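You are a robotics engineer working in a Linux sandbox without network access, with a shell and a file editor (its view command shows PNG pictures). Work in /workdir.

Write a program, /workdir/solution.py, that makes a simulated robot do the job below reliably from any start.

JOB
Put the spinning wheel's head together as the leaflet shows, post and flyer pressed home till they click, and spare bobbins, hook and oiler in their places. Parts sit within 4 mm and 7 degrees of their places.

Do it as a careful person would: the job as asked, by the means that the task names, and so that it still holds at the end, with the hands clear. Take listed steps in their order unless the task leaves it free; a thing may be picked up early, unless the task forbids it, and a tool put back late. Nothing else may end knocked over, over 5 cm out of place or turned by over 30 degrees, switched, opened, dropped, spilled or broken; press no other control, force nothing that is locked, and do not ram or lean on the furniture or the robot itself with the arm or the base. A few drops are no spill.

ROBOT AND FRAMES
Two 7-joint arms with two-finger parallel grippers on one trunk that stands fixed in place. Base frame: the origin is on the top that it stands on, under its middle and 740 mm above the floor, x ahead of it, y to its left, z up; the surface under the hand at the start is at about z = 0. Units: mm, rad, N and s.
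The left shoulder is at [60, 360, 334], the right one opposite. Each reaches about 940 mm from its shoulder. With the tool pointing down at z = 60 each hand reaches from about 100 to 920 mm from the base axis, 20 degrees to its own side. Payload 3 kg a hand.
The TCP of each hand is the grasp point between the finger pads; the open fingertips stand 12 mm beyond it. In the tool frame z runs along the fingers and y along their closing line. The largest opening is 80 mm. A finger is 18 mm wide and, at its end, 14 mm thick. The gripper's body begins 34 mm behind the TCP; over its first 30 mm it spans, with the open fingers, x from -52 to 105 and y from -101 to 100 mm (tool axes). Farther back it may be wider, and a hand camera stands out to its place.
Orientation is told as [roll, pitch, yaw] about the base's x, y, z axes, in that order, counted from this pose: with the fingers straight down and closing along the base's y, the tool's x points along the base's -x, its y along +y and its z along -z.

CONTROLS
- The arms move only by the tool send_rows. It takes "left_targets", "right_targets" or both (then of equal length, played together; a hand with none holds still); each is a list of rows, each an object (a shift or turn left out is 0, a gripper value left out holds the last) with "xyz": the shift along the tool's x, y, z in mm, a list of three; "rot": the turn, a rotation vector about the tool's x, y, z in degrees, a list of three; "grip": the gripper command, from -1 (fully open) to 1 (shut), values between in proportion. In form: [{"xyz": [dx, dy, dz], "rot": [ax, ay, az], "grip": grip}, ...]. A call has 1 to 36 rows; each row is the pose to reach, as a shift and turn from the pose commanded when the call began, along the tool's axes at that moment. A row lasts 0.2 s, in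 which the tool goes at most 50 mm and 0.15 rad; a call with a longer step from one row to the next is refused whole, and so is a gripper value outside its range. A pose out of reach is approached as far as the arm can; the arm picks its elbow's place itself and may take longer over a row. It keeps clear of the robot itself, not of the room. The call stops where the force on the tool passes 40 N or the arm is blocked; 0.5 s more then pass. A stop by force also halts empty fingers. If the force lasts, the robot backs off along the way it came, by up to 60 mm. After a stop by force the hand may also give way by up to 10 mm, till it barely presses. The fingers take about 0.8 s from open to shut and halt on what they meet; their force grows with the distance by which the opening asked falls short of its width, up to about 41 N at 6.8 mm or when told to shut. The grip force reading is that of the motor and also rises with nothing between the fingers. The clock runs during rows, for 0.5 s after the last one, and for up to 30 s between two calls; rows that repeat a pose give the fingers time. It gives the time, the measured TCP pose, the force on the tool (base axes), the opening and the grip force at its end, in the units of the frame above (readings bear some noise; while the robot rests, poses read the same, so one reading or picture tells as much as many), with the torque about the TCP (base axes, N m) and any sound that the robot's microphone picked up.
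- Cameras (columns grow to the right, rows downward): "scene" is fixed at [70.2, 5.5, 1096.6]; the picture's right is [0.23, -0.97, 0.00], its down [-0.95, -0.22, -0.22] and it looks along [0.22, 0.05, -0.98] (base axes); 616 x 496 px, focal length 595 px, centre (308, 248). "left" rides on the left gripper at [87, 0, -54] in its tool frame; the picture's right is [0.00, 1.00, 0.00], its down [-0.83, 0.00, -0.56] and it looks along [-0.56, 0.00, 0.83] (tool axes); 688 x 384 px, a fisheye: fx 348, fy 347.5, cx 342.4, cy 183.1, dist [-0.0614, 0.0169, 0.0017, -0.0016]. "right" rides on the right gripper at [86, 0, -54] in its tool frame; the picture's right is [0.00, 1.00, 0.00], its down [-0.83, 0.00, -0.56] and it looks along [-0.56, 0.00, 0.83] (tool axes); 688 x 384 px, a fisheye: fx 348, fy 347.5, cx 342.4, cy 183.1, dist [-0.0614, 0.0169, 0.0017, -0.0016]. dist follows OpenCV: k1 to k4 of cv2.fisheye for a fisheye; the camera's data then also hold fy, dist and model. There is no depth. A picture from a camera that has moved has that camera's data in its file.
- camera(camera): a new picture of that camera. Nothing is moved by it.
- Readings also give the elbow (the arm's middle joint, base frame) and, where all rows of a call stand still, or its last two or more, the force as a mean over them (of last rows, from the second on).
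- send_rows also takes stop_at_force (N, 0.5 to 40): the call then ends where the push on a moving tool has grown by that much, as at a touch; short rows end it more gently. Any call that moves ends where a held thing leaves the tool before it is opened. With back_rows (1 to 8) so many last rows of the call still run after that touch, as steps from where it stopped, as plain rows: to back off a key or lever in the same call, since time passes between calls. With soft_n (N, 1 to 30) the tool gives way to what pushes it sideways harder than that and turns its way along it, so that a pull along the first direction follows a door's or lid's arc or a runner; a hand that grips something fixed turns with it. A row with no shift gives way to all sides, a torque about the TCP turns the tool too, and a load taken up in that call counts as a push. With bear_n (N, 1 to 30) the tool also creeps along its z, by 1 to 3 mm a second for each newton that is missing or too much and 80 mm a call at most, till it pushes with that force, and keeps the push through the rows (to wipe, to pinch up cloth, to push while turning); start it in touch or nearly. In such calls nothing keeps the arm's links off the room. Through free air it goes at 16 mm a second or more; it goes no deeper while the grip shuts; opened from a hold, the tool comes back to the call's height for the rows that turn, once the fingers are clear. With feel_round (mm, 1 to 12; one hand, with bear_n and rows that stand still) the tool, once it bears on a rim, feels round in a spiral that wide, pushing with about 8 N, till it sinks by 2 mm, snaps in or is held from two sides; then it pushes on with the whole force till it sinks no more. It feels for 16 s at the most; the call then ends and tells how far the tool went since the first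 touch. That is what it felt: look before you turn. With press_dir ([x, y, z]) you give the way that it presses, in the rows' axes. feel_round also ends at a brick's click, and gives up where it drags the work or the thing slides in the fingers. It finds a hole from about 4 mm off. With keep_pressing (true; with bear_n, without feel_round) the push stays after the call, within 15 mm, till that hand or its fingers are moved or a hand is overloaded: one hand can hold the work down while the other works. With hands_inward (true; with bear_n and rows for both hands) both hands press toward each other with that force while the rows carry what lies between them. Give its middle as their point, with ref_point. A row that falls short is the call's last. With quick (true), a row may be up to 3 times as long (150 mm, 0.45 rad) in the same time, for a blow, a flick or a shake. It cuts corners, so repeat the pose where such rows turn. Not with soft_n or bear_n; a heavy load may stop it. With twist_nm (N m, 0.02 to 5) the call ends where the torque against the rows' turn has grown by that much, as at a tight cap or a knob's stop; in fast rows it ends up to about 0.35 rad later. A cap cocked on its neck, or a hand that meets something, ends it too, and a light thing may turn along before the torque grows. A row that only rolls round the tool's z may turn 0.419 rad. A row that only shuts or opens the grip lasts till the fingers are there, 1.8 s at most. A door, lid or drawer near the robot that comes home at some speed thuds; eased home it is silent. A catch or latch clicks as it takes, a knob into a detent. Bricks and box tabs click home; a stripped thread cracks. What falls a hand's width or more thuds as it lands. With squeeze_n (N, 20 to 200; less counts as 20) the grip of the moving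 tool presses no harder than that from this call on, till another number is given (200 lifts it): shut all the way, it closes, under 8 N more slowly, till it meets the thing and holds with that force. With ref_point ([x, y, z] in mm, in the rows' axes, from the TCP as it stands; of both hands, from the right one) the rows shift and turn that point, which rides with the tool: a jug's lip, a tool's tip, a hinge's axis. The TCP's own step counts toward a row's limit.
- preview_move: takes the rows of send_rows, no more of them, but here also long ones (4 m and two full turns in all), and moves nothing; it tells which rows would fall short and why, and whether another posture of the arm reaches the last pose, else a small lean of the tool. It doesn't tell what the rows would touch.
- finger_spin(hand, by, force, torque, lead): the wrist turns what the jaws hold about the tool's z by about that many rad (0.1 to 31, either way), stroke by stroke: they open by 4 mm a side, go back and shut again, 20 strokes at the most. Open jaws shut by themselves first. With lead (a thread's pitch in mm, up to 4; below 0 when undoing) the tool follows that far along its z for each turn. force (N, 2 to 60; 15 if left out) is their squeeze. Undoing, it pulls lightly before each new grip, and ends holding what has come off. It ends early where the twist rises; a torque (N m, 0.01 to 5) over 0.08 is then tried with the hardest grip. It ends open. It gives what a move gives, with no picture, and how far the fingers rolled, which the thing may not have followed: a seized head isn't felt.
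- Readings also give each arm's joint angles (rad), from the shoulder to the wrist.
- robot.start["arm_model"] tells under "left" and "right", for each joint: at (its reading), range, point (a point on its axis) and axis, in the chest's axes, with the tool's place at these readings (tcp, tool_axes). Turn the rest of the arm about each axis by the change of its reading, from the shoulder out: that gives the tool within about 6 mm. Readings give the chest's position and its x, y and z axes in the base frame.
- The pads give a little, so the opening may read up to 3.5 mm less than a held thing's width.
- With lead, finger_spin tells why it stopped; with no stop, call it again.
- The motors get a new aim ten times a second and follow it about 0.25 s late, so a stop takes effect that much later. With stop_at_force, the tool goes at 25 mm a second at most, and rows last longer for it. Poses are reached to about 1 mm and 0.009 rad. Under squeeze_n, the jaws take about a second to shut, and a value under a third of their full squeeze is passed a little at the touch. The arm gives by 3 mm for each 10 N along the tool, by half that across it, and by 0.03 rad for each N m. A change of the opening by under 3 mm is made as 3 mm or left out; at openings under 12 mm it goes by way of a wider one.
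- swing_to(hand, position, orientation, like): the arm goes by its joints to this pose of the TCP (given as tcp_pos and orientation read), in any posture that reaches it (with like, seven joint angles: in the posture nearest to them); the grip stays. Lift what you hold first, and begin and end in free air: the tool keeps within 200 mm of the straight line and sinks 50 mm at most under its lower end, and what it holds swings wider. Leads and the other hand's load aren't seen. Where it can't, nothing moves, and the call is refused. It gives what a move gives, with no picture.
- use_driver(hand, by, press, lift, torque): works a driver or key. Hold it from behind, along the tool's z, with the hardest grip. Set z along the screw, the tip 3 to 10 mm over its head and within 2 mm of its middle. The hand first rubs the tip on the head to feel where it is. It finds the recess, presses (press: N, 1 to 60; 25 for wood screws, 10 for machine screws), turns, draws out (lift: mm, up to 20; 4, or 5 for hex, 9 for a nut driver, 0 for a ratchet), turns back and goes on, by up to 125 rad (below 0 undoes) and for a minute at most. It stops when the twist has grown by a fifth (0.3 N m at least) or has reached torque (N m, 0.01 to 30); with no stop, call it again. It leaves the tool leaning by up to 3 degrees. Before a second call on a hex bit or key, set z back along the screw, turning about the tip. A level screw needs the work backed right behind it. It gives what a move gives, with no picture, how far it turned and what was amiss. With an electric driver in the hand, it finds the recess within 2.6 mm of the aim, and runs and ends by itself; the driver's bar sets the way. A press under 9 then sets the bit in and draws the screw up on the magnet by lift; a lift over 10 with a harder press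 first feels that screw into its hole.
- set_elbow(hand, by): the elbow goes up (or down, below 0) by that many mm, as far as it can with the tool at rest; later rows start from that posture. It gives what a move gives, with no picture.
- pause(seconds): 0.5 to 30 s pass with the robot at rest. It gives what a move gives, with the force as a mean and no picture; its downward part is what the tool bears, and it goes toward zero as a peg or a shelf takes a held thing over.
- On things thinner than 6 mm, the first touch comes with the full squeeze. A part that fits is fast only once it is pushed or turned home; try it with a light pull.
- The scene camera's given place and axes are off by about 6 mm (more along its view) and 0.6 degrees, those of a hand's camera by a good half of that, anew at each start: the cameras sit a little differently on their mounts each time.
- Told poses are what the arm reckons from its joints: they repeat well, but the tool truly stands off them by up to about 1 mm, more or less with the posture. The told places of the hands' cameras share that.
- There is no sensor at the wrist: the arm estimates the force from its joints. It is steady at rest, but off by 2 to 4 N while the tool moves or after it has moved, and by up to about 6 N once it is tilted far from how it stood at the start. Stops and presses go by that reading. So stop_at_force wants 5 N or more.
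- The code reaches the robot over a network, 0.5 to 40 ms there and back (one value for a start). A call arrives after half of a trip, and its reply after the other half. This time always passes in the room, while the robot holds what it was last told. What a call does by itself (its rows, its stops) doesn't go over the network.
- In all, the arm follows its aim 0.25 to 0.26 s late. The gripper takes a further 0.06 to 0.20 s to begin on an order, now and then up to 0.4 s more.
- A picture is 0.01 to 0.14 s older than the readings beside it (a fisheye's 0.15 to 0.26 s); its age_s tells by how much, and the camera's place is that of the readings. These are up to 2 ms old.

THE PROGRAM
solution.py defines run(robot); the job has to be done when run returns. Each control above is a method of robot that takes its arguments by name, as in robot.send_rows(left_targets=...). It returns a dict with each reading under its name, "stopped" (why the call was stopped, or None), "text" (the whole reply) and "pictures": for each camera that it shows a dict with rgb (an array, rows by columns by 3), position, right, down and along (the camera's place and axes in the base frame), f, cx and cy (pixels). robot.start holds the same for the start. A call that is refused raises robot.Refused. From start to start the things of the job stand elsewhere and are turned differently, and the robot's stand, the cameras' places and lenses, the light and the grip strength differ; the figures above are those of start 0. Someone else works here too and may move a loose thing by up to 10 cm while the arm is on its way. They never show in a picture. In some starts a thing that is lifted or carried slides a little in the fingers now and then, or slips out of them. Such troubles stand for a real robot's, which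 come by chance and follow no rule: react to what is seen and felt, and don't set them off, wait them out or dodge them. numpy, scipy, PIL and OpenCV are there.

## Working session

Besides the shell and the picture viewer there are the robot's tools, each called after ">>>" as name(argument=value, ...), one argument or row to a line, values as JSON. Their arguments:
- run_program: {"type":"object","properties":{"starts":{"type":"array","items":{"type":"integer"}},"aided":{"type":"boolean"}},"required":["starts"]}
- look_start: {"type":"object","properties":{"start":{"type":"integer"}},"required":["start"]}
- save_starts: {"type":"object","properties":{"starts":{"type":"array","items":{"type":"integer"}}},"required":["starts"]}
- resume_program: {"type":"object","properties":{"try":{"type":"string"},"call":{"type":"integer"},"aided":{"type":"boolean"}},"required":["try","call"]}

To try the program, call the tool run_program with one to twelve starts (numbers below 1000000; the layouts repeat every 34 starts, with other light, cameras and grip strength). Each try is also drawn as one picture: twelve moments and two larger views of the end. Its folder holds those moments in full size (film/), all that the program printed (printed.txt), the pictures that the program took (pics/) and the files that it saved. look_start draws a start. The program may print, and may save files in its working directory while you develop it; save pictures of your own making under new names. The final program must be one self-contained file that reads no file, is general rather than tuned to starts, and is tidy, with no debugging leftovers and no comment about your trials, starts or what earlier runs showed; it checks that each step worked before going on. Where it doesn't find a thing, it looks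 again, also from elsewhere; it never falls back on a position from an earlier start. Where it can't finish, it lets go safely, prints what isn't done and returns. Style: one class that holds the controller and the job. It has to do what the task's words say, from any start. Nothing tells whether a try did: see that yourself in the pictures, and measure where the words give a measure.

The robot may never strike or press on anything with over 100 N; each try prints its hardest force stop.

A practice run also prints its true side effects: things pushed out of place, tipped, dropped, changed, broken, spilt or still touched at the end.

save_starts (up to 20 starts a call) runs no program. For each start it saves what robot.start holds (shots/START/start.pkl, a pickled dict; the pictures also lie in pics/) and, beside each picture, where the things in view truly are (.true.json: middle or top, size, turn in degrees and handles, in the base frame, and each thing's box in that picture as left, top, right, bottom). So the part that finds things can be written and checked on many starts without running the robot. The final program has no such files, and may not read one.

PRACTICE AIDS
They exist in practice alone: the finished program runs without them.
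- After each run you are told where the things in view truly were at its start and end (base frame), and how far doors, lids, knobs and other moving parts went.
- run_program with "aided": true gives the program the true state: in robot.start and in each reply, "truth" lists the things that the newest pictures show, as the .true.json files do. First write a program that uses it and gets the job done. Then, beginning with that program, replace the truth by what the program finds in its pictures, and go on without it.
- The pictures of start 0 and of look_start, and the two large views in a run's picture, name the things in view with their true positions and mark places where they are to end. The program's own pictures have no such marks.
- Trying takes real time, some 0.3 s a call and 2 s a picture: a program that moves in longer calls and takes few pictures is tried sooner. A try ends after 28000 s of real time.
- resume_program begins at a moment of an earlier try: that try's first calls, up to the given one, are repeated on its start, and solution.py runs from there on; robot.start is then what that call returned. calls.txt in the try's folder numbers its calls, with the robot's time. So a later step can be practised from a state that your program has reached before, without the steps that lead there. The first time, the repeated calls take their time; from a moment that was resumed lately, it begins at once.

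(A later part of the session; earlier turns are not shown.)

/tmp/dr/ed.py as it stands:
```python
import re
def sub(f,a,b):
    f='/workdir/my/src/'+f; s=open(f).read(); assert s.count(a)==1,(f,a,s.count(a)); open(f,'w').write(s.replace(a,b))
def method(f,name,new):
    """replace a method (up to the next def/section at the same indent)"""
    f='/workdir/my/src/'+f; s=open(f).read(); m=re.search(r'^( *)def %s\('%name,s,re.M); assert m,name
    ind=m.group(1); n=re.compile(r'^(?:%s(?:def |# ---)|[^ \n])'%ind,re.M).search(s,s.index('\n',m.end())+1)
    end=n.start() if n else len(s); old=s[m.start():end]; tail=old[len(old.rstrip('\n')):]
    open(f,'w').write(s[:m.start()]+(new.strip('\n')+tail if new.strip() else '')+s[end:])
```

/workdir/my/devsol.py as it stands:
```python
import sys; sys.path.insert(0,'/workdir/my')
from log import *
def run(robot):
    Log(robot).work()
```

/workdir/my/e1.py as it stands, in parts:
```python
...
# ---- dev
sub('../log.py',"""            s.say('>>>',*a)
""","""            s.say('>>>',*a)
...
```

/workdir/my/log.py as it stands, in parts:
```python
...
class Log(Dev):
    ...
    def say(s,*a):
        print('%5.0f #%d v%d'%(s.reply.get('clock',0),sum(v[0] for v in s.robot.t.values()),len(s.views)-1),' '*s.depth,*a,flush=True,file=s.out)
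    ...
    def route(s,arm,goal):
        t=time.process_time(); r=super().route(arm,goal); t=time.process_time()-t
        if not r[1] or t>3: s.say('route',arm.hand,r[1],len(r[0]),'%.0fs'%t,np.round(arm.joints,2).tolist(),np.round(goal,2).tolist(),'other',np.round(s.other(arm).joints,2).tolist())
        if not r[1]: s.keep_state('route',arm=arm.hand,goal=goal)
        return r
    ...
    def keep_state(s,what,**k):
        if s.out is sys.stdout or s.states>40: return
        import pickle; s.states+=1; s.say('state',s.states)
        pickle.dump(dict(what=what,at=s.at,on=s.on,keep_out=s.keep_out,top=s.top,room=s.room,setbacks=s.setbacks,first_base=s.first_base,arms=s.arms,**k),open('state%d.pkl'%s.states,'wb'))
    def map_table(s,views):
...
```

```bash
cd /workdir/my; export OMP_NUM_THREADS=1 OPENBLAS_NUM_THREADS=1; python3 - <<'Q'
from ed import *
sub('../log.py',"""        if s.out is sys.stdout or s.states>40: return
        import pickle; s.states+=1; s.say('state',s.states)
        pickle.dump(dict(what=what,at=s.at,on=s.on,keep_out=s.keep_out,top=s.top,room=s.room,setbacks=s.setbacks,first_base=s.first_base,arms=s.arms,**k),open('state%d.pkl'%s.states,'wb'))""",
"""        if s.states>40: return
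        import pickle; s.states+=1; s.say('state',s.states)
        pickle.dump(dict(what=what,at=s.at,on=s.on,keep_out=s.keep_out,top=s.top,room=s.room,setbacks=s.setbacks,first_base=s.first_base,arms=s.arms,**k),open(('/workdir/my/hard/%d_'%s.n if s.out is sys.stdout else '')+'state%d.pkl'%s.states,'wb'))""")
sub('../log.py',"if not r[1]: s.keep_state('route',arm=arm.hand,goal=goal)","if not r[1] or t>2: s.keep_state('route',arm=arm.hand,goal=goal,ok=r[1])")
Q
mkdir -p hard; cp devsol.py ../solution.py; cp sol.py /tmp/sol_035.py; nohup nice -n 19 python3 dry.py 27,33,31,21,15,24,13,12,18,19,4,0,7,9 v > dall.txt 2>&1 &
```

```text
(no output)
```

>>> run_program(
  starts=[235,237,231,239,240,249],
  aided=true,
)

```text
start 235: the program ran to its end; ended at 938 s after 526 calls; force stops 0; side effects: none; picture: runs/035_start235/film.png
truly, at the start (base frame, mm): spinning head base middle [265.0, 165.0, 15.0], turned -3.0 degrees; whorl spindle middle [258.0, 390.0, 47.0], turned -13.0 degrees; leather washer middle [218.0, -21.0, 25.0], turned 148.0 degrees; empty bobbin middle [167.0, -104.0, 46.0], turned 148.0 degrees; tension knob middle [229.0, 550.0, 20.0], turned -84.0 degrees; blue threading hook middle [329.0, 465.0, 61.0], turned -91.0 degrees; yellow oiler middle [533.0, 376.0, 40.0], turned -9.0 degrees; steel bobbin pin middle [402.0, 314.0, 65.0], turned -91.0 degrees; red wool bobbin middle [194.0, -189.0, 63.0], turned -122.0 degrees; steel bobbin pin middle [403.0, 389.0, 65.0], turned -91.0 degrees; green wool bobbin middle [257.0, -229.0, 63.0], turned -122.0 degrees; bearing post middle [535.0, 553.0, 18.0], turned -61.0 degrees; wooden flyer middle [272.0, -112.0, 38.0], turned 54.0 degrees; spinning head leaflet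 middle [611.0, 77.0, 133.0], turned -92.0 degrees; spindle parts board middle [325.0, 390.0, 25.0], turned -91.0 degrees; bobbin board middle [229.0, -128.0, 18.0], turned -122.0 degrees
truly, at the end (base frame, mm): spinning head base middle [272.0, 165.0, 15.0], turned -2.0 degrees; whorl spindle middle [252.0, 126.0, 124.0], turned -97.0 degrees; empty bobbin middle [277.0, 125.0, 123.0], turned -94.0 degrees; tension knob middle [210.0, 127.0, 160.0], turned 169.0 degrees; blue threading hook middle [214.0, 212.0, 61.0], turned 102.0 degrees; yellow oiler middle [159.0, 214.0, 46.0], turned -40.0 degrees; steel bobbin pin middle [379.0, 206.0, 65.0], turned -93.0 degrees; red wool bobbin middle [299.0, 210.0, 73.0], turned -93.0 degrees; steel bobbin pin middle [299.0, 209.0, 65.0], turned 58.0 degrees; green wool bobbin middle [379.0, 206.0, 73.0], turned -138.0 degrees; bearing post middle [211.0, 127.0, 82.0], turned -2.0 degrees; wooden flyer middle [302.0, 124.0, 123.0], turned -94.0 degrees; spindle parts board middle [326.0, 390.0, 25.0], turned -91.0 degrees; spinning head leaflet middle [611.0, 77.0, 133.0], turned -92.0 degrees; blue chime base middle [314.0, -750.0, 19.0], turned -90.0 degrees; steel bell bracket middle [259.0, -950.0, 39.0], turned -90.0 degrees
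373 Setback with the empty bobbin: there is no clear way there.
404 Setback with the empty bobbin: there is no clear way there.
870 Setback with the hook: there is no clear way there.
870 Setback with the hook: there is no clear way there.
870 Setback with the hook: there is no clear way there.
933 The head is put together.
SCORE ['spin (-1.6 0.3 -2.0)', 'wash (0.9 -0.4 -2.0)', 'empt (0.9 0.2 -3.0)', 'flye (-0.6 0.1 -3.0)'] base moved 7 t 938
real 2048 cpu 332 {'swing_to': (258, 771), 'camera': (86, 154), 'send_rows': (182, 547)}

start 237: the program ran to its end; ended at 883 s after 461 calls; force stops 0; side effects: none; picture: runs/035_start237/film.png
truly, at the start (base frame, mm): spinning head base middle [227.0, 53.0, 15.0], turned -35.0 degrees; whorl spindle middle [279.0, 333.0, 47.0], turned -10.0 degrees; leather washer middle [280.0, -154.0, 25.0], turned -175.0 degrees; empty bobbin middle [290.0, -252.0, 46.0], turned -175.0 degrees; tension knob middle [443.0, 124.0, 11.0], turned -180.0 degrees; blue threading hook middle [346.0, 411.0, 61.0], turned -88.0 degrees; yellow oiler middle [427.0, 81.0, 40.0], turned 102.0 degrees; steel bobbin pin middle [426.0, 263.0, 65.0], turned -88.0 degrees; red wool bobbin middle [362.0, -303.0, 63.0], turned -85.0 degrees; steel bobbin pin middle [424.0, 338.0, 65.0], turned -88.0 degrees; green wool bobbin middle [437.0, -297.0, 63.0], turned -85.0 degrees; bearing post middle [425.0, 515.0, 18.0], turned -32.0 degrees; wooden flyer middle [378.0, -195.0, 38.0], turned 92.0 degrees; spinning head leaflet middle [634.0, 102.0, 133.0], turned -89.0 degrees; bobbin board middle [354.0, -234.0, 18.0], turned -85.0 degrees; spindle parts board middle [346.0, 336.0, 25.0], turned -88.0 degrees
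truly, at the end (base frame, mm): spinning head base middle [230.0, 49.0, 15.0], turned -34.0 degrees; whorl spindle middle [192.0, 27.0, 124.0], turned -125.0 degrees; empty bobbin middle [212.0, 13.0, 123.0], turned 138.0 degrees; tension knob middle [158.0, 50.0, 160.0], turned -53.0 degrees; blue threading hook middle [206.0, 120.0, 61.0], turned 57.0 degrees; yellow oiler middle [160.0, 151.0, 46.0], turned -5.0 degrees; steel bobbin pin middle [342.0, 27.0, 65.0], turned -64.0 degrees; red wool bobbin middle [276.0, 73.0, 73.0], turned -64.0 degrees; steel bobbin pin middle [276.0, 73.0, 65.0], turned -5.0 degrees; green wool bobbin middle [342.0, 27.0, 73.0], turned -109.0 degrees; bearing post middle [158.0, 50.0, 82.0], turned -34.0 degrees; wooden flyer middle [233.0, -2.0, 123.0], turned 124.0 degrees; bobbin board middle [354.0, -234.0, 18.0], turned -85.0 degrees; spinning head leaflet middle [634.0, 102.0, 133.0], turned -89.0 degrees
876 The head is put together.
SCORE ['spin (-2.2 0.5 -2.0)', 'wash (0.1 0.1 -2.0)', 'empt (-0.3 0.1 -3.0)', 'flye (-1.0 -0.6 -3.0)'] base moved 6 t 883
real 1720 cpu 212 {'swing_to': (180, 598), 'camera': (84, 144), 'send_rows': (197, 580)}

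start 231: the program ran to its end; ended at 1069 s after 487 calls; force stops 0; side effects: none; picture: runs/035_start231/film.png
truly, at the start (base frame, mm): spinning head base middle [229.0, -91.0, 15.0], turned 17.0 degrees; whorl spindle middle [280.0, 280.0, 47.0], turned -15.0 degrees; leather washer middle [275.0, -275.0, 25.0], turned -174.0 degrees; empty bobbin middle [287.0, -371.0, 46.0], turned -174.0 degrees; tension knob middle [582.0, 168.0, 20.0], turned 101.0 degrees; blue threading hook middle [353.0, 352.0, 61.0], turned -93.0 degrees; yellow oiler middle [330.0, 123.0, 40.0], turned 102.0 degrees; steel bobbin pin middle [421.0, 199.0, 65.0], turned -93.0 degrees; red wool bobbin middle [361.0, -421.0, 63.0], turned -84.0 degrees; steel bobbin pin middle [424.0, 274.0, 65.0], turned -93.0 degrees; green wool bobbin middle [435.0, -413.0, 63.0], turned -84.0 degrees; bearing post middle [78.0, 158.0, 18.0], turned 96.0 degrees; wooden flyer middle [374.0, -312.0, 38.0], turned 93.0 degrees; spinning head leaflet middle [605.0, -98.0, 133.0], turned -85.0 degrees; bobbin board middle [351.0, -352.0, 18.0], turned -84.0 degrees; red chime candle middle [359.0, -610.0, 51.0], turned -90.0 degrees
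truly, at the end (base frame, mm): spinning head base middle [235.0, -89.0, 15.0], turned 18.0 degrees; whorl spindle middle [228.0, -132.0, 124.0], turned -77.0 degrees; leather washer middle [210.0, -138.0, 124.0], turned -75.0 degrees; empty bobbin middle [252.0, -125.0, 123.0], turned -71.0 degrees; tension knob middle [190.0, -145.0, 160.0], turned 40.0 degrees; blue threading hook middle [164.0, -63.0, 61.0], turned 138.0 degrees; yellow oiler middle [112.0, -80.0, 46.0], turned 135.0 degrees; steel bobbin pin middle [321.0, -14.0, 65.0], turned -73.0 degrees; red wool bobbin middle [244.0, -37.0, 73.0], turned 3.0 degrees; steel bobbin pin middle [245.0, -37.0, 65.0], turned -163.0 degrees; green wool bobbin middle [321.0, -15.0, 73.0], turned -55.0 degrees; bearing post middle [190.0, -145.0, 82.0], turned 18.0 degrees; wooden flyer middle [276.0, -117.0, 123.0], turned 153.0 degrees; red chime candle middle [359.0, -790.0, 51.0], turned -90.0 degrees; red chime candle middle [359.0, -730.0, 51.0], turned -90.0 degrees; brass candle cup middle [279.0, -790.0, 28.0], turned -90.0 degrees
273 Setback with the spindle: there is no clear way there.
449 Setback with the empty bobbin: the fingers met something beside the empty bobbin.
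534 Setback with the empty bobbin: the empty bobbin had moved.
550 Setback with the empty bobbin: the empty bobbin slipped out of the fingers.
699 Setback with the flyer: the flyer had moved.
1063 The head is put together.
SCORE ['spin (-2.9 1.3 -2.0)', 'wash (0.6 1.1 -2.0)', 'empt (-0.5 0.5 -3.0)', 'flye (-1.7 0.7 -3.0)'] base moved 7 t 1069
real 2239 cpu 371 {'swing_to': (196, 777), 'camera': (102, 201), 'send_rows': (189, 630)}

start 239: the program ran to its end; ended at 1851 s after 565 calls; force stops 0; side effects: none; picture: runs/035_start239/film.png
truly, at the start (base frame, mm): spinning head base middle [185.0, -92.0, 15.0], turned 78.0 degrees; whorl spindle middle [264.0, 194.0, 47.0], turned -12.0 degrees; leather washer middle [288.0, -323.0, 25.0], turned 168.0 degrees; empty bobbin middle [269.0, -419.0, 46.0], turned 168.0 degrees; tension knob middle [190.0, 332.0, 20.0], turned -63.0 degrees; blue threading hook middle [334.0, 270.0, 61.0], turned -90.0 degrees; yellow oiler middle [107.0, 125.0, 40.0], turned 20.0 degrees; steel bobbin pin middle [409.0, 120.0, 65.0], turned -90.0 degrees; red wool bobbin middle [324.0, -489.0, 63.0], turned -102.0 degrees; steel bobbin pin middle [409.0, 195.0, 65.0], turned -90.0 degrees; green wool bobbin middle [397.0, -505.0, 63.0], turned -102.0 degrees; bearing post middle [396.0, -20.0, 18.0], turned -177.0 degrees; wooden flyer middle [370.0, -390.0, 38.0], turned 75.0 degrees; spinning head leaflet middle [604.0, -16.0, 133.0], turned -90.0 degrees; bobbin board middle [336.0, -420.0, 18.0], turned -102.0 degrees; red chime candle middle [359.0, -660.0, 51.0], turned -90.0 degrees
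truly, at the end (base frame, mm): spinning head base middle [185.0, -92.0, 15.0], turned 78.0 degrees; whorl spindle middle [292.0, -276.0, 26.0], turned -25.0 degrees; leather washer middle [288.0, -323.0, 25.0], turned 168.0 degrees; empty bobbin middle [269.0, -419.0, 46.0], turned 168.0 degrees; tension knob middle [190.0, 332.0, 20.0], turned -63.0 degrees; blue threading hook middle [334.0, 270.0, 61.0], turned -90.0 degrees; yellow oiler middle [107.0, 125.0, 40.0], turned 20.0 degrees; steel bobbin pin middle [409.0, 120.0, 65.0], turned -90.0 degrees; red wool bobbin middle [324.0, -489.0, 63.0], turned -102.0 degrees; steel bobbin pin middle [409.0, 195.0, 65.0], turned -90.0 degrees; green wool bobbin middle [397.0, -505.0, 63.0], turned -102.0 degrees; bearing post middle [212.0, -159.0, 82.0], turned 78.0 degrees; wooden flyer middle [370.0, -390.0, 38.0], turned 75.0 degrees; spindle parts board middle [331.0, 195.0, 25.0], turned -90.0 degrees; spinning head leaflet middle [604.0, -16.0, 133.0], turned -90.0 degrees
230 Setback with the spindle: the spindle slipped out of the fingers.
343 Setback with the spindle: the spindle is not to be found.
486 Setback with the spindle: the spindle is not to be found.
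693 Setback with the spindle: the spindle is not to be found.
830 Setback with the spindle: the spindle is not to be found.
1018 Setback with the spindle: the spindle is not to be found.
1197 Setback with the spindle: the spindle is not to be found.
1379 Setback with the spindle: the spindle is not to be found.
1601 Setback with the spindle: the spindle is not to be found.
1812 Setback with the spindle: the spindle is not to be found.
1812 Stopped: the spindle could not be put in its place.
1846 Not done: spindle, washer, empty bobbin, flyer, knob, inner pin, outer pin, red bobbin, green bobbin, oiler, hook.
SCORE ['spin (-140.7 -102.9 -100.0)', 'wash (-165.0 -108.8 -101.0)', 'empt (-307.9 -110.2 -80.0)', 'flye (-285.0 -202.9 -88.0)', 'knob (475.8 123.3 -140.0)', 'inne (228.9 -220.0 0.0)', 'oute (148.9 -220.0 0.0)', 'red  (-384.4 -263.5 -9.5)', 'gree (-464.9 -338.2 -9.5)', 'oile (311.0 76.4 -6.0)', 'hook (445.1 -115.5 1.0)'] base moved 1 t 1851
real 3538 cpu 944 {'swing_to': (343, 1974), 'camera': (201, 331), 'send_rows': (21, 46)}

start 240: the program ran to its end; ended at 808 s after 406 calls; force stops 0; side effects: none; picture: runs/035_start240/film.png
truly, at the start (base frame, mm): spinning head base middle [337.0, 36.0, 15.0], turned -94.0 degrees; whorl spindle middle [274.0, 379.0, 47.0], turned -22.0 degrees; leather washer middle [202.0, -215.0, 25.0], turned -170.0 degrees; empty bobbin middle [220.0, -311.0, 46.0], turned -170.0 degrees; tension knob middle [123.0, 226.0, 20.0], turned 0.0 degrees; blue threading hook middle [355.0, 443.0, 61.0], turned -99.0 degrees; yellow oiler middle [460.0, 85.0, 40.0], turned 178.0 degrees; steel bobbin pin middle [405.0, 282.0, 65.0], turned -99.0 degrees; red wool bobbin middle [297.0, -356.0, 63.0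], turned -80.0 degrees; steel bobbin pin middle [417.0, 356.0, 65.0], turned -99.0 degrees; green wool bobbin middle [371.0, -343.0, 63.0], turned -80.0 degrees; bearing post middle [133.0, 52.0, 18.0], turned 63.0 degrees; wooden flyer middle [304.0, -246.0, 38.0], turned 98.0 degrees; spinning head leaflet middle [608.0, 58.0, 133.0], turned -92.0 degrees; bobbin board middle [283.0, -287.0, 18.0], turned -80.0 degrees; spindle parts board middle [341.0, 369.0, 25.0], turned -99.0 degrees
truly, at the end (base frame, mm): spinning head base middle [335.0, 30.0, 15.0], turned -93.0 degrees; whorl spindle middle [297.0, 50.0, 124.0], turned 2.0 degrees; leather washer middle [298.0, 71.0, 124.0], turned 167.0 degrees; empty bobbin middle [295.0, 26.0, 123.0], turned 174.0 degrees; tension knob middle [299.0, 92.0, 160.0], turned 71.0 degrees; blue threading hook middle [384.0, 87.0, 61.0], turned -48.0 degrees; yellow oiler middle [386.0, 142.0, 46.0], turned 174.0 degrees; steel bobbin pin middle [374.0, -78.0, 65.0], turned -3.0 degrees; red wool bobbin middle [378.0, 2.0, 73.0], turned -153.0 degrees; steel bobbin pin middle [379.0, 2.0, 65.0], turned -4.0 degrees; green wool bobbin middle [374.0, -77.0, 73.0], turned -168.0 degrees; bearing post middle [299.0, 92.0, 82.0], turned 87.0 degrees; wooden flyer middle [294.0, 0.0, 123.0], turned 117.0 degrees; spinning head leaflet middle [608.0, 58.0, 133.0], turned -92.0 degrees; red chime candle middle [359.0, -690.0, 51.0], turned -90.0 degrees; brass candle cup middle [279.0, -690.0, 28.0], turned -90.0 degrees
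803 The head is put together.
SCORE ['spin (-1.0 1.0 -2.0)', 'wash (0.5 0.9 -2.0)', 'empt (0.6 0.3 -3.0)', 'flye (0.1 0.6 -3.0)'] base moved 6 t 808
real 1652 cpu 211 {'swing_to': (147, 554), 'camera': (83, 144), 'send_rows': (176, 536)}

start 249: the program ran to its end; ended at 650 s after 312 calls; force stops 0; side effects: none; picture: runs/035_start249/film.png
truly, at the start (base frame, mm): spinning head base middle [302.0, 131.0, 15.0], turned 22.0 degrees; whorl spindle middle [261.0, 438.0, 47.0], turned -12.0 degrees; empty bobbin middle [182.0, -143.0, 46.0], turned 159.0 degrees; tension knob middle [183.0, 415.0, 20.0], turned 174.0 degrees; blue threading hook middle [331.0, 514.0, 61.0], turned -90.0 degrees; yellow oiler middle [484.0, 323.0, 40.0], turned 38.0 degrees; steel bobbin pin middle [406.0, 364.0, 65.0], turned -90.0 degrees; red wool bobbin middle [225.0, -221.0, 63.0], turned -111.0 degrees; steel bobbin pin middle [406.0, 439.0, 65.0], turned -90.0 degrees; green wool bobbin middle [295.0, -248.0, 63.0], turned -111.0 degrees; bearing post middle [466.0, 560.0, 18.0], turned -99.0 degrees; wooden flyer middle [286.0, -130.0, 38.0], turned 66.0 degrees; spinning head leaflet middle [607.0, 71.0, 133.0], turned -88.0 degrees; spindle parts board middle [328.0, 439.0, 25.0], turned -90.0 degrees
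truly, at the end (base frame, mm): spinning head base middle [335.0, 164.0, 15.0], turned 44.0 degrees; whorl spindle middle [350.0, 122.0, 124.0], turned 139.0 degrees; empty bobbin middle [367.0, 139.0, 123.0], turned 135.0 degrees; tension knob middle [320.0, 93.0, 160.0], turned 84.0 degrees; blue threading hook middle [331.0, 514.0, 61.0], turned -90.0 degrees; yellow oiler middle [484.0, 323.0, 40.0], turned 38.0 degrees; steel bobbin pin middle [406.0, 364.0, 65.0], turned -90.0 degrees; red wool bobbin middle [225.0, -221.0, 63.0], turned -111.0 degrees; steel bobbin pin middle [356.0, 302.0, 16.0], turned -48.0 degrees; green wool bobbin middle [295.0, -248.0, 63.0], turned -111.0 degrees; bearing post middle [320.0, 93.0, 82.0], turned 44.0 degrees; wooden flyer middle [386.0, 157.0, 123.0], turned -114.0 degrees; spinning head leaflet middle [607.0, 71.0, 133.0], turned -88.0 degrees; blue chime base middle [314.0, -750.0, 19.0], turned -90.0 degrees; steel bell bracket middle [259.0, -950.0, 39.0], turned -90.0 degrees; red chime candle middle [359.0, -590.0, 51.0], turned -90.0 degrees
577 Setback with the inner pin: the inner pin slipped out of the fingers.
608 Setback with the inner pin: no hand can take the inner pin.
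608 Setback with the inner pin: no hand can take the inner pin.
608 Setback with the inner pin: no hand can take the inner pin.
608 Setback with the inner pin: no hand can take the inner pin.
608 Setback with the inner pin: no hand can take the inner pin.
608 Setback with the inner pin: no hand can take the inner pin.
608 Setback with the inner pin: no hand can take the inner pin.
608 Setback with the inner pin: no hand can take the inner pin.
608 Setback with the inner pin: no hand can take the inner pin.
608 Stopped: the inner pin could not be put in its place.
644 Not done: inner pin, outer pin, red bobbin, green bobbin, oiler, hook.
SCORE ['spin (-1.4 -0.6 -2.0)', 'washer unseen', 'empt (0.2 -0.2 -3.0)', 'flye (-0.2 -0.5 -3.0)', 'inne (86.0 39.7 -49.0) tilt 102', 'oute (6.0 39.7 -49.0) tilt 102', 'red  (-371.6 -245.5 -9.5)', 'gree (-420.0 -313.6 -9.5)', 'oile (332.6 -34.1 -6.0)', 'hook (300.3 209.5 1.0)'] base moved 47 t 650
real 1313 cpu 198 {'swing_to': (132, 470), 'camera': (66, 116), 'send_rows': (114, 346)}
```

```bash
cd /workdir/runs/035_start239; grep -v -E "refit|  fit |in_place|SEE_TO| PUT|took|let go" log.txt | cut -c1-200 | sed -n 1,90p
```

```text
   32 #16 v7  find base 8 0.28  (186.6 -91.6 -0.0) err(1.6 0.4 -0.0) tilt 0 dyaw 0.4 0.22 2s
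   32 #16 v7  find spindle board 8 0.42  (333.6 195.2 0.0) err(2.6 0.2 0.0) tilt 0 dyaw 0.3 0.17 0.14 7s
   32 #16 v7  find bobbin board 8 0.29  (336.2 -417.8 -0.0) err(0.2 2.2 -0.0) tilt 0 dyaw -0.4  9s
   32 #16 v7  table ((0, np.float32(730.0)), (np.float32(-1000.0), np.float32(510.0))) 8
   32 #16 v7  find post 8 0.50  (343.7 -22.1 18.0) err(0.1 0.4 -0.0) tilt 90 0.35 0.34 0.32 6s
   32 #16 v7  find knob 8 0.44  (190.4 332.1 18.0) err(0.4 0.1 -0.0) tilt 0 0.17 0.15 0.15 4s
   32 #16 v7  find oiler 8 0.35  (107.6 125.1 0.0) err(0.6 0.1 0.0) tilt 0  5s
   90 #32 v13  table ((0, np.float32(740.0)), (np.float32(-1000.0), np.float32(510.0))) 8
   90 #32 v13  LOCATE post
   90 #32 v13   find post 14 0.39  (344.2 -23.4 18.0) err(0.6 -0.7 -0.0) tilt 90 0.33 0.28 0.24 8s
  104 #34 v14   find post 1 0.40  (344.3 -22.7 18.0) err(0.7 -0.2 0.0) tilt 90 0.38 0.24 0.17 1s
  111 #36 v15   find post 2 0.48  (344.3 -22.8 18.0) err(0.7 -0.4 0.0) tilt 90 0.45 0.27 0.15 2s
  111 #36 v15  LOCATE knob
  111 #36 v15   find knob 14 0.41  (190.7 332.2 18.0) err(0.7 0.2 -0.0) tilt 0 0.17 0.16 0.16 7s
  133 #43 v16   find knob 1 0.57  (190.5 332.3 18.0) err(0.5 0.3 -0.0) tilt 0 0.20 0.18 0.18 0s
  133 #43 v16  LOCATE oiler
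  133 #43 v16   find oiler 14 0.39  (106.9 125.2 -0.0) err(-0.1 0.2 -0.0) tilt 0  7s
  147 #46 v17   find oiler 1 0.47  (107.9 124.8 0.0) err(0.9 -0.2 0.0) tilt 0 0.47 0s
  147 #46 v17   TAKE post right hold 18 False (-5.2 0.0 65.0) (0.9 0.0 -0.5) 40 0.0
  167 #56 v18    OBSERVE
  180 #64 v20    aim post True W grip (-0.5 0.4 -0.4 -0.2 -0.2 0.1) sup 0.72 n 1255 base 0 (0.2 -0.9 0.3) sup 0.85 n 317 err(-0.3 -0.6 1.5) tilt 0 err(0.6 -1.2 0.3) tilt 0 dyaw -0.0
  186 #66 v20    enter 1 True F (3.6 -1.3 -0.6)
  188 #67 v20       ! stopped in row 6 (right hand): the force on the tool changed by as much as  []  F (-1.8 0.3 -1.5) (4.2 -2.7 1.1)
  188 #67 v20    PRESS_HOME right (-0.0 -0.0 -1.0)
  192 #71 v20        ! None [] snap F (-1.8 0.3 -1.5) (3.6 -6.6 10.2)
  195 #75 v21   TAKE spindle right hold 9 False (0.0 0.0 45.0) (1.0 0.0 0.0) 8 64
  230 #91 v22       ! stopped (right hand): the held thing left the tool; the commanded pose is n [[0.358, -0.506, -1.204, 2.049, -0.508, 1.403, -0.794], [0.103, 0.204, -0.045, 2.759, 0.265, 1.487, -1
  230 #91 v22   >>> Setback with the spindle: the spindle slipped out of the fingers.
  230 #91 v22   SHED right
  231 #92 v22   LOCATE spindle
  233 #94 v22    swing refused right 1 [0.08, -0.3, -0.06, 2.76, 0.24, 1.96, -1.4] [0.35, -0.06, -0.07, 2.57, 0.21, 1.69, 0.14]
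  233 #94 v22    REFUSED right [0.08, -0.297, -0.061, 2.759, 0.244, 1.963, -1.396] [0.613, 0.187, -0.086, 2.385, 0.183, 1.422, 1.677] [0.358, -0.506, -1.204, 2.049, -0.508, 1.403, -0.794] [469. 470. 4
  236 #95 v22    swing refused right 1 [0.28, -0.05, -0.01, 2.57, 0.22, 1.7, 0.13] [0.61, 0.19, -0.09, 2.39, 0.18, 1.42, 1.68]
  239 #97 v23    find spindle 1  6s
  250 #99 v24    find spindle 2  10s
  264 #101 v25    find spindle 3  12s
  280 #103 v26    reach failed 0 sweep
  280 #103 v26    state 1
  286 #108 v28    reach failed 0 sweep
  286 #108 v28    state 2
  294 #113 v31    find spindle 9  17s
  343 #131 v39    find spindle 17  22s
  343 #131 v39   >>> Setback with the spindle: the spindle is not to be found.
  343 #131 v39   LAY_ASIDE left
  343 #131 v39   LAY_ASIDE right
  343 #131 v39   LOCATE spindle
  372 #136 v40    find spindle 1  6s
  383 #138 v41    find spindle 2  8s
  398 #140 v42    find spindle 3  12s
  418 #144 v43    reach failed 0 sweep
  418 #144 v43    state 3
  427 #151 v45    swing refused right 1 [-0.71, -0.88, -0.57, 2.23, 0.1, 1.79, 0.29] [-1.24, -1.06, -0.26, 2.32, 0.4, 1.99, 0.84]
  427 #151 v45    REFUSED right [-0.707, -0.878, -0.574, 2.234, 0.098, 1.789, 0.293] [-1.768, -1.246, 0.055, 2.414, 0.701, 2.182, 1.387] [-0.241, -0.567, -0.117, 2.52, -0.25, 1.758, -0.3] [427. 385. 3
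  429 #152 v45    swing refused right 1 [-1.24, -1.06, -0.26, 2.33, 0.4, 1.99, 0.83] [-1.77, -1.25, 0.05, 2.41, 0.7, 2.18, 1.39]
  444 #162 v49    find spindle 10 0.12  (241.3 -648.2 26.8) err(-134.9 -385.9 -355.8) tilt 88  18s
  466 #165 v50    find spindle 1  2s
  471 #167 v51    reach failed 0 sweep
  471 #167 v51    state 4
  477 #172 v53    reach failed 0 sweep
  477 #172 v53    state 5
  486 #179 v56    find spindle 17  23s
  486 #179 v56   >>> Setback with the spindle: the spindle is not to be found.
  486 #179 v56   LOCATE spindle
  519 #184 v57    find spindle 1  6s
  530 #186 v57       ! None [] thud F (-0.3 0.7 -1.9) (4.4 -2.1 0.1)
  540 #192 v58    find spindle 2  10s
  555 #194 v59    find spindle 3  12s
  555 #194 v59    reach failed 0 sweep
  555 #194 v59    state 6
  555 #194 v59    reach failed 0 sweep
  555 #194 v59    state 7
  571 #198 v61    reach failed 0 sweep
  571 #198 v61    state 8
  579 #204 v64    find spindle 8  17s
  599 #206 v65    reach failed 0 sweep
  599 #206 v65    state 9
  620 #218 v71    find spindle 15 0.12 raised (271.8 -311.8 44.2) err(-19.7 -34.6 79.2) tilt 91 0.13 22s
  652 #223 v72    find spindle 1 0.18 raised (261.6 -322.9 46.4) err(-29.9 -49.4 81.4) tilt 91 0.18 2s
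  669 #231 v73    find spindle 2 0.14 raised (269.0 -305.7 49.2) err(-22.2 -30.7 84.2) tilt 91 0.13 0.12 4s
  685 #237 v74    find spindle 1 0.14  (341.1 -216.5 26.8) err(96.7 96.4 -8.8) tilt 91 0.13 0.12 3s
  693 #240 v75    find spindle 2 0.16  (338.2 -217.8 26.8) err(85.0 104.3 -8.8) tilt 91 0.13 3s
  693 #240 v75   >>> Setback with the spindle: the spindle is not to be found.
  693 #240 v75   LOCATE spindle
  700 #243 v76    find spindle 1  6s
  716 #248 v77    find spindle 2 0.13  (327.6 -203.8 26.8) err(42.4 132.1 -8.8) tilt 91  9s
  728 #250 v78    find spindle 3 0.15  (337.7 -209.4 26.8) err(84.5 112.7 -8.8) tilt 91 0.14 0.12 0.13 11s
  744 #253 v79    find spindle 1  2s
  749 #256 v80    find spindle 1  3s
  785 #274 v88    find spindle 13 0.12  (338.4 -215.5 26.8) err(94.4 96.9 -8.8) tilt 91  22s
  811 #276 v89    reach failed 0 sweep
```

View /workdir/runs/035_start239/film.png

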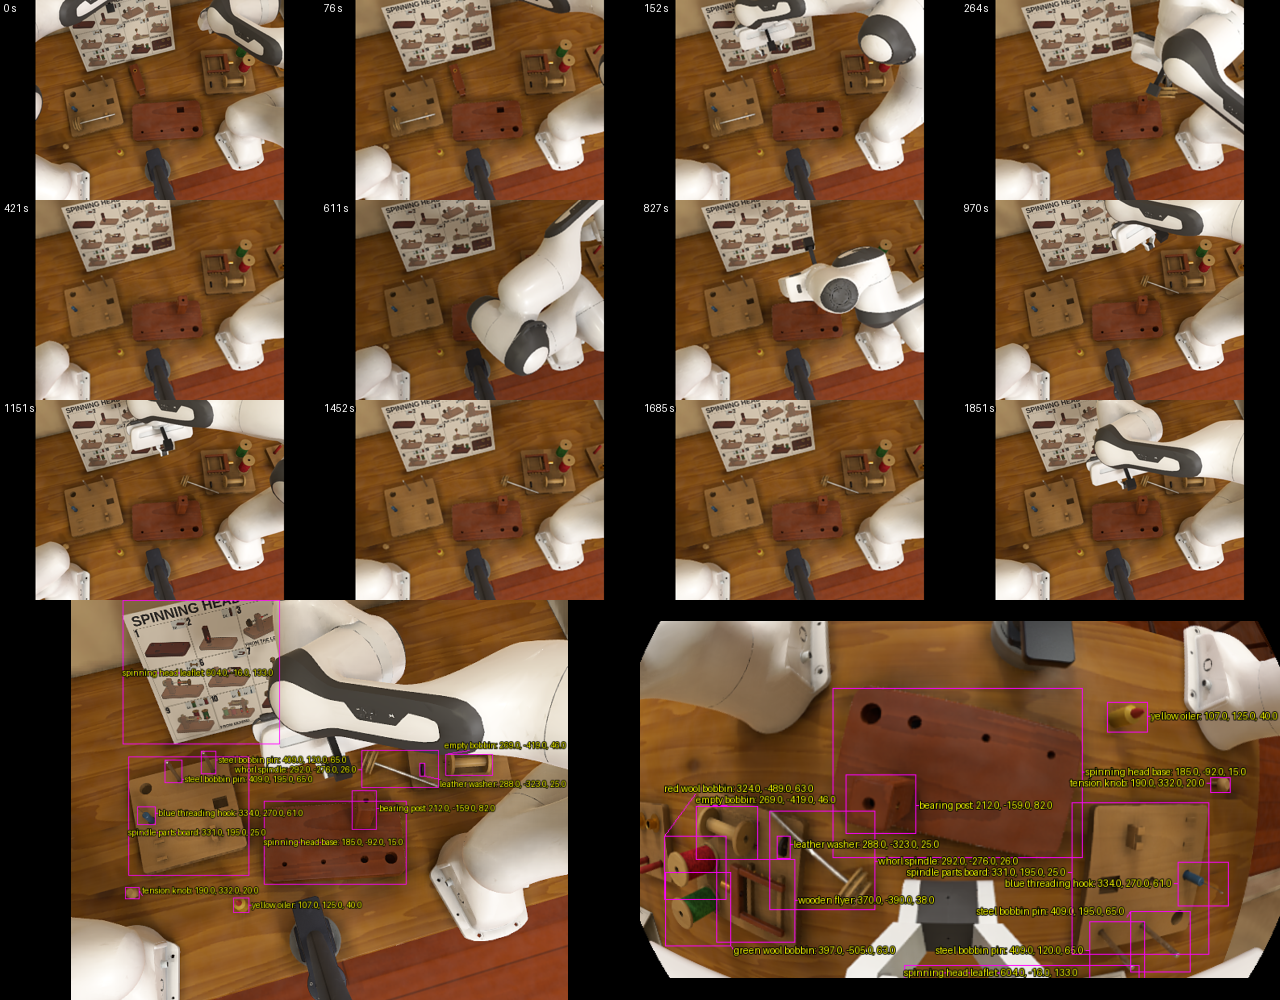

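```bash
cd /workdir/my; cat sv.py; sed -n 88,96p ../runs/035_start239/calls.txt; python3 sv.py ../runs/035_start239 22,23,24,25,26,57 3 raw
```

```text
"""sv.py run idx,idx [cols] : views with model overlays as believed at the time"""
from vt import *
run=sys.argv[1]; vs=load(run); idx=[int(i) for i in sys.argv[2].split(',')] if len(sys.argv)>2 else range(len(vs))
j=job(int(run.split('start')[1])); ims=[]
print([(i,v.camera[0],v.tag,round(v.clock)) for i,v in enumerate(vs)] if len(vs)<30 else len(vs))
for i in [i for i in idx if i<len(vs)]:
    v=vs[i]; j.at=dict(v.at); j.mount=v.mount
    im=np.clip(v.rgb*1.35,0,255).astype(np.uint8).copy()
    if len(sys.argv)<5:
        P=dict(j.at); P.update({l:v.tools[h]@g for h,(w,l,g) in v.holds.items() if l})
        for n,T in P.items():
            if 'board' in n or n=='leaflet': continue
            l=j.traced(v,j.eye(v),MODELS[n],T,pack(j.bodies(v,[n])),4)
            for p in l.pixels.round().astype(int): im[p[1],p[0]]=(0,255,255)
    im=np.ascontiguousarray(im[::-1,::-1] if v.lens is not None else im); cv2.putText(im,'%d %s'%(i,v.camera),(5,15),0,.5,(255,255,255),1); ims.append(im)
tile(ims,int(sys.argv[3]) if len(sys.argv)>3 else 2,'v.png')
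88 222.5 s swing_to
89 225.3 s swing_to
90 228.2 s swing_to
91 230.1 s swing_to
92 231.0 s send_rows
93 233.2 s swing_to
94 236.0 s swing_to
95 238.7 s swing_to
96 238.7 s camera
201
```

View /workdir/my/v.png

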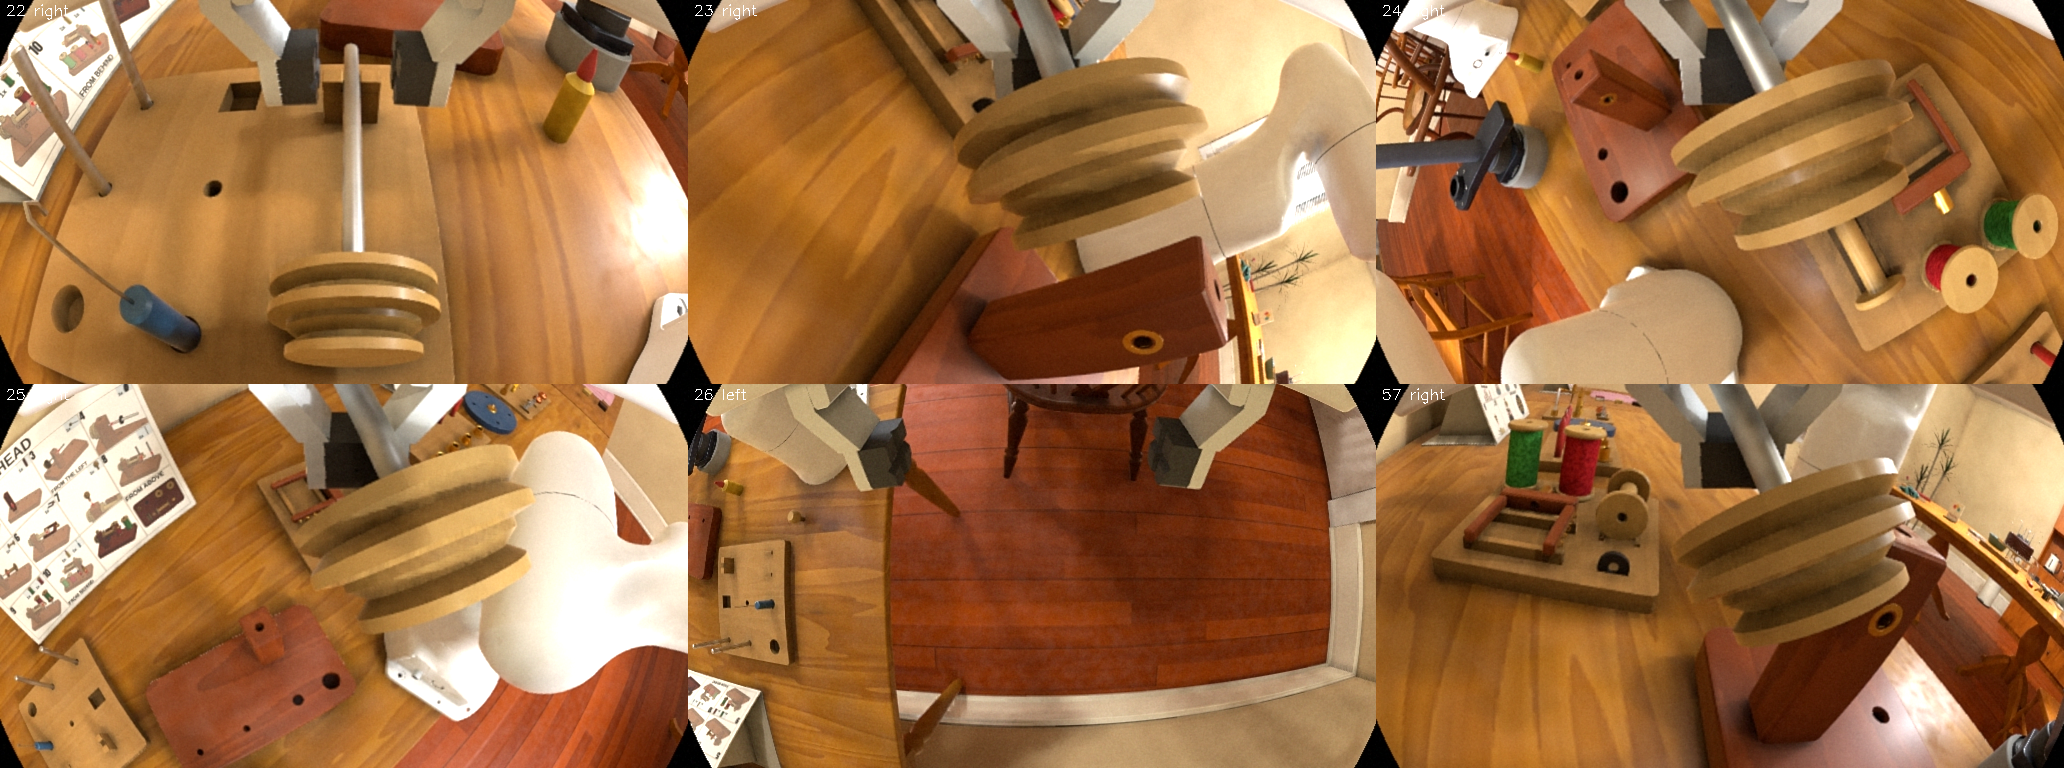

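View /workdir/runs/035_start239/film/03_264s.png

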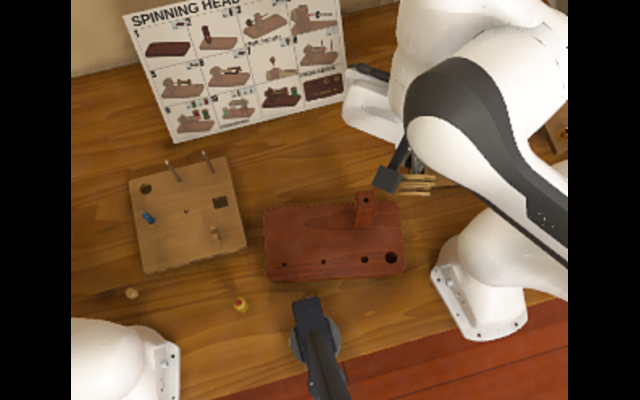

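```bash
cd /workdir/runs/035_start249; grep -v -E "refit|  fit |in_place| PUT|took|let go" log.txt | cut -c1-220 | sed -n '/SEE_TO washer/,$p' | head -90; cd /workdir; grep -h -B1 -A3 "slipped out" runs/0[23]*/log.txt | grep -E "slipped|thud|left the tool" | cut -c1-110 | sed -e 's/; the commanded.*//' | tail -70
```

```text
  316 #144 v36  SEE_TO washer
  316 #144 v36   TAKE washer left hold 2 False (9.7 0.0 6.6) (-1.0 0.0 -0.3) 28 5
  342 #155 v37    BACK_SPINDLE
  355 #161 v37     spindle out 0.0 err(-0.1 0.2 0.1) tilt 89
  355 #163 v39    aim washer True  grip (-0.4 0.0 -0.6 -0.0 0.0 -0.1) sup 0.75 n 288 base 0 (-0.7 0.6 -0.1) sup 0.65 n 211 err(0.1 -0.4 0.6) tilt 90 err(-1.2 0.3 0.1) tilt 0 dyaw -0.0
  361 #167 v41    enter 1 True F (0.2 4.6 1.3)
  371 #172 v42  SEE_TO empty bobbin
  371 #172 v42   TAKE empty bobbin left hold 0 False (0.0 0.0 0.0) (-1.0 0.0 -0.0) 20.6 0.0
  371 #172 v42   state 2
  403 #185 v43    BACK_SPINDLE
  413 #190 v43     spindle out 0.0 err(-0.3 0.0 1.2) tilt 90
  413 #192 v45    aim empty bobbin True  grip (0.7 0.3 0.7 -0.0 1.2 0.2) sup 0.63 n 626 base 0 (0.2 -0.1 -0.2) sup 0.58 n 110 err(-1.4 -0.6 -0.7) tilt 90 err(-0.7 -0.3 0.0) tilt 0 dyaw -0.2
  419 #196 v47    enter 1 True F (0.0 3.7 -0.6)
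  429 #201 v48  SEE_TO flyer
  429 #201 v48   TAKE flyer left hold 12 False (3.9 0.0 32.3) (-1.0 0.0 0.2) 16 0.0
  461 #218 v49    BACK_SPINDLE
  471 #222 v49     spindle out 0.0 err(0.1 0.2 2.1) tilt 91
  471 #224 v51    aim flyer True  grip (-1.4 0.1 -0.3 -0.0 -0.5 0.0) sup 0.56 n 224 base 0 (-1.0 -0.1 -0.0) sup 0.57 n 141 err(-1.2 -1.2 0.4) tilt 90 err(-1.2 -0.3 0.0) tilt 0 dyaw -0.2
  478 #228 v53    enter 1 True F (0.0 1.7 -1.2)
  480 #229 v53    PRESS_HOME left (-0.7 -0.7 -0.0) right
  491 #241 v53        ! None [] snap F (11.1 12.7 -0.4) (-14.0 -14.0 0.1)
  497 #247 v54  SEE_TO knob
  497 #247 v54   TAKE knob left hold 7 False (0.0 0.0 17.0) (-0.9 0.0 -0.5) 22 0.0
  521 #260 v55    swing refused left 1 [0.88, 0.69, -1.58, 2.88, 0.81, 1.68, -0.35] [0.71, 0.16, -0.64, 2.57, 0.36, 1.73, -0.2]
  521 #260 v55    REFUSED left [0.876, 0.691, -1.581, 2.878, 0.808, 1.682, -0.351] [0.544, -0.38, 0.302, 2.269, -0.095, 1.769, -0.059] [0.354, -0.51, -1.199, 2.051, -0.511, 1.4, -0.796] [468. 491. 488. 486. 448. 383. 324
  525 #261 v55    swing refused left 1 [0.68, 0.15, -0.61, 2.57, 0.36, 1.73, -0.2] [0.54, -0.38, 0.3, 2.27, -0.1, 1.77, -0.06]
  529 #264 v56    aim knob True  grip (0.1 0.2 -2.0 0.0 0.0 -0.0) sup 0.74 n 234 base 0 (1.1 2.3 -0.1) sup 0.76 n 97 err(0.3 -0.5 -0.1) tilt 0 err(-2.0 -0.3 -0.0) tilt 0 dyaw 0.4
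  533 #266 v56       ! stopped in row 5 (left hand): the force on the tool changed by as much as w []  F (1.9 3.9 2.7) (1.1 -0.3 -0.1)
  534 #267 v56    enter 1 False F (3.8 3.0 0.3)
  534 #267 v56    OBSERVE
  540 #272 v58    aim knob True W grip (0.0 -0.0 0.0 -0.0 0.4 -0.1) sup 0.75 n 359 base 0 (1.1 -0.1 0.0) sup 0.72 n 264 err(0.2 -0.4 0.0) tilt 0 err(-1.0 -0.4 0.0) tilt 0 dyaw 0.5
  546 #274 v58    enter 1 True F (1.7 1.7 2.5)
  547 #275 v58       ! stopped in row 4 (left hand): the force on the tool changed by as much as w []  F (-0.9 3.6 1.3) (-0.7 -0.8 -0.8)
  549 #278 v59  SEE_TO inner pin
  549 #278 v59   TAKE inner pin right hold 3 False (0.0 0.0 48.0) (-0.5 0.0 -0.9) 8 0.0
  577 #289 v60       ! stopped (right hand): the held thing left the tool; the commanded pose is n [[0.347, -0.504, -1.196, 2.054, -0.503, 1.4, -0.796], [1.29, 0.813, -0.065, 1.21, -0.536, 1.002, -1.634]]  F (-0.4 2.2 -1
  577 #289 v60   >>> Setback with the inner pin: the inner pin slipped out of the fingers.
  577 #289 v60   SHED right
  578 #290 v60   LOCATE inner pin
  590 #297 v61    find inner pin 1 0.24 raised (351.0 305.2 14.9) err(-5.0 3.2 -1.1) tilt 102 0.20 0.23 0.22 1s
  604 #303 v62    find inner pin 1 0.26 raised (367.7 304.8 34.8) err(11.7 2.8 18.8) tilt 102 0.26 0.19 0.17 0s
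  608 #305 v63    find inner pin 2 0.33 raised (357.4 302.3 18.3) err(1.4 0.3 2.3) tilt 102 0.33 0.24 0.21 1s
  608 #305 v63   MAKE_WAY inner pin
  608 #305 v63    DETOUR inner pin
  608 #305 v63    DETOUR inner pin
  608 #305 v63    DETOUR inner pin
  608 #305 v63    DETOUR inner pin
  608 #305 v63    DETOUR inner pin
  608 #305 v63    DETOUR inner pin
  608 #305 v63    DETOUR inner pin
  608 #305 v63   >>> Setback with the inner pin: no hand can take the inner pin.
  608 #305 v63   LAY_ASIDE left
  608 #305 v63   LAY_ASIDE right
  608 #305 v63   MAKE_WAY inner pin
  608 #305 v63    DETOUR inner pin
  608 #305 v63    DETOUR inner pin
  608 #305 v63    DETOUR inner pin
  608 #305 v63    DETOUR inner pin
  608 #305 v63    DETOUR inner pin
  608 #305 v63    DETOUR inner pin
  608 #305 v63    DETOUR inner pin
  608 #305 v63   >>> Setback with the inner pin: no hand can take the inner pin.
  608 #305 v63   MAKE_WAY inner pin
  608 #305 v63    DETOUR inner pin
  608 #305 v63    DETOUR inner pin
  608 #305 v63    DETOUR inner pin
  608 #305 v63    DETOUR inner pin
  608 #305 v63    DETOUR inner pin
  608 #305 v63    DETOUR inner pin
  608 #305 v63    DETOUR inner pin
  608 #305 v63   >>> Setback with the inner pin: no hand can take the inner pin.
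  608 #305 v63   MAKE_WAY inner pin
  608 #305 v63    DETOUR inner pin
  608 #305 v63    DETOUR inner pin
  608 #305 v63    DETOUR inner pin
  608 #305 v63    DETOUR inner pin
  608 #305 v63    DETOUR inner pin
  608 #305 v63    DETOUR inner pin
  608 #305 v63    DETOUR inner pin
  608 #305 v63   >>> Setback with the inner pin: no hand can take the inner pin.
  608 #305 v63   LAY_ASIDE left
  608 #305 v63   LAY_ASIDE right
  608 #305 v63   MAKE_WAY inner pin
  608 #305 v63    DETOUR inner pin
  608 #305 v63    DETOUR inner pin
  608 #305 v63    DETOUR inner pin
  608 #305 v63    DETOUR inner pin
  608 #305 v63    DETOUR inner pin
  608 #305 v63    DETOUR inner pin
  608 #305 v63    DETOUR inner pin
  219 #61 v17       ! stopped (left hand): the held thing left the tool
  219 #61 v17   >>> Setback with the post: the post slipped out of the fingers.
  252 #72 v20      ! stopped in row 3 (left hand): the held thing left the tool
  252 #72 v20   >>> Setback with the post: the post slipped out of the fingers.
 1004 #376 v80      ! stopped in row 3 (left hand): the held thing left the tool
 1004 #376 v80   >>> Setback with the oiler: the oiler slipped out of the fingers.
  676 #270 v52      ! stopped in row 3 (left hand): the held thing left the tool
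  676 #270 v52   >>> Setback with the inner pin: the inner pin slipped out of the fingers.
  219 #62 v18      ! stopped in row 3 (right hand): the held thing left the tool
  219 #62 v18   >>> Setback with the post: the post slipped out of the fingers.
  930 #432 v86       ! stopped (left hand): the held thing left the tool
  930 #432 v86   >>> Setback with the red bobbin: the red bobbin slipped out of the fingers.
  550 #216 v49      ! stopped in row 3 (left hand): the held thing left the tool
  550 #216 v49   >>> Setback with the empty bobbin: the empty bobbin slipped out of the fingers.
  230 #91 v22       ! stopped (right hand): the held thing left the tool
  230 #91 v22   >>> Setback with the spindle: the spindle slipped out of the fingers.
  577 #289 v60       ! stopped (right hand): the held thing left the tool
  577 #289 v60   >>> Setback with the inner pin: the inner pin slipped out of the fingers.
```

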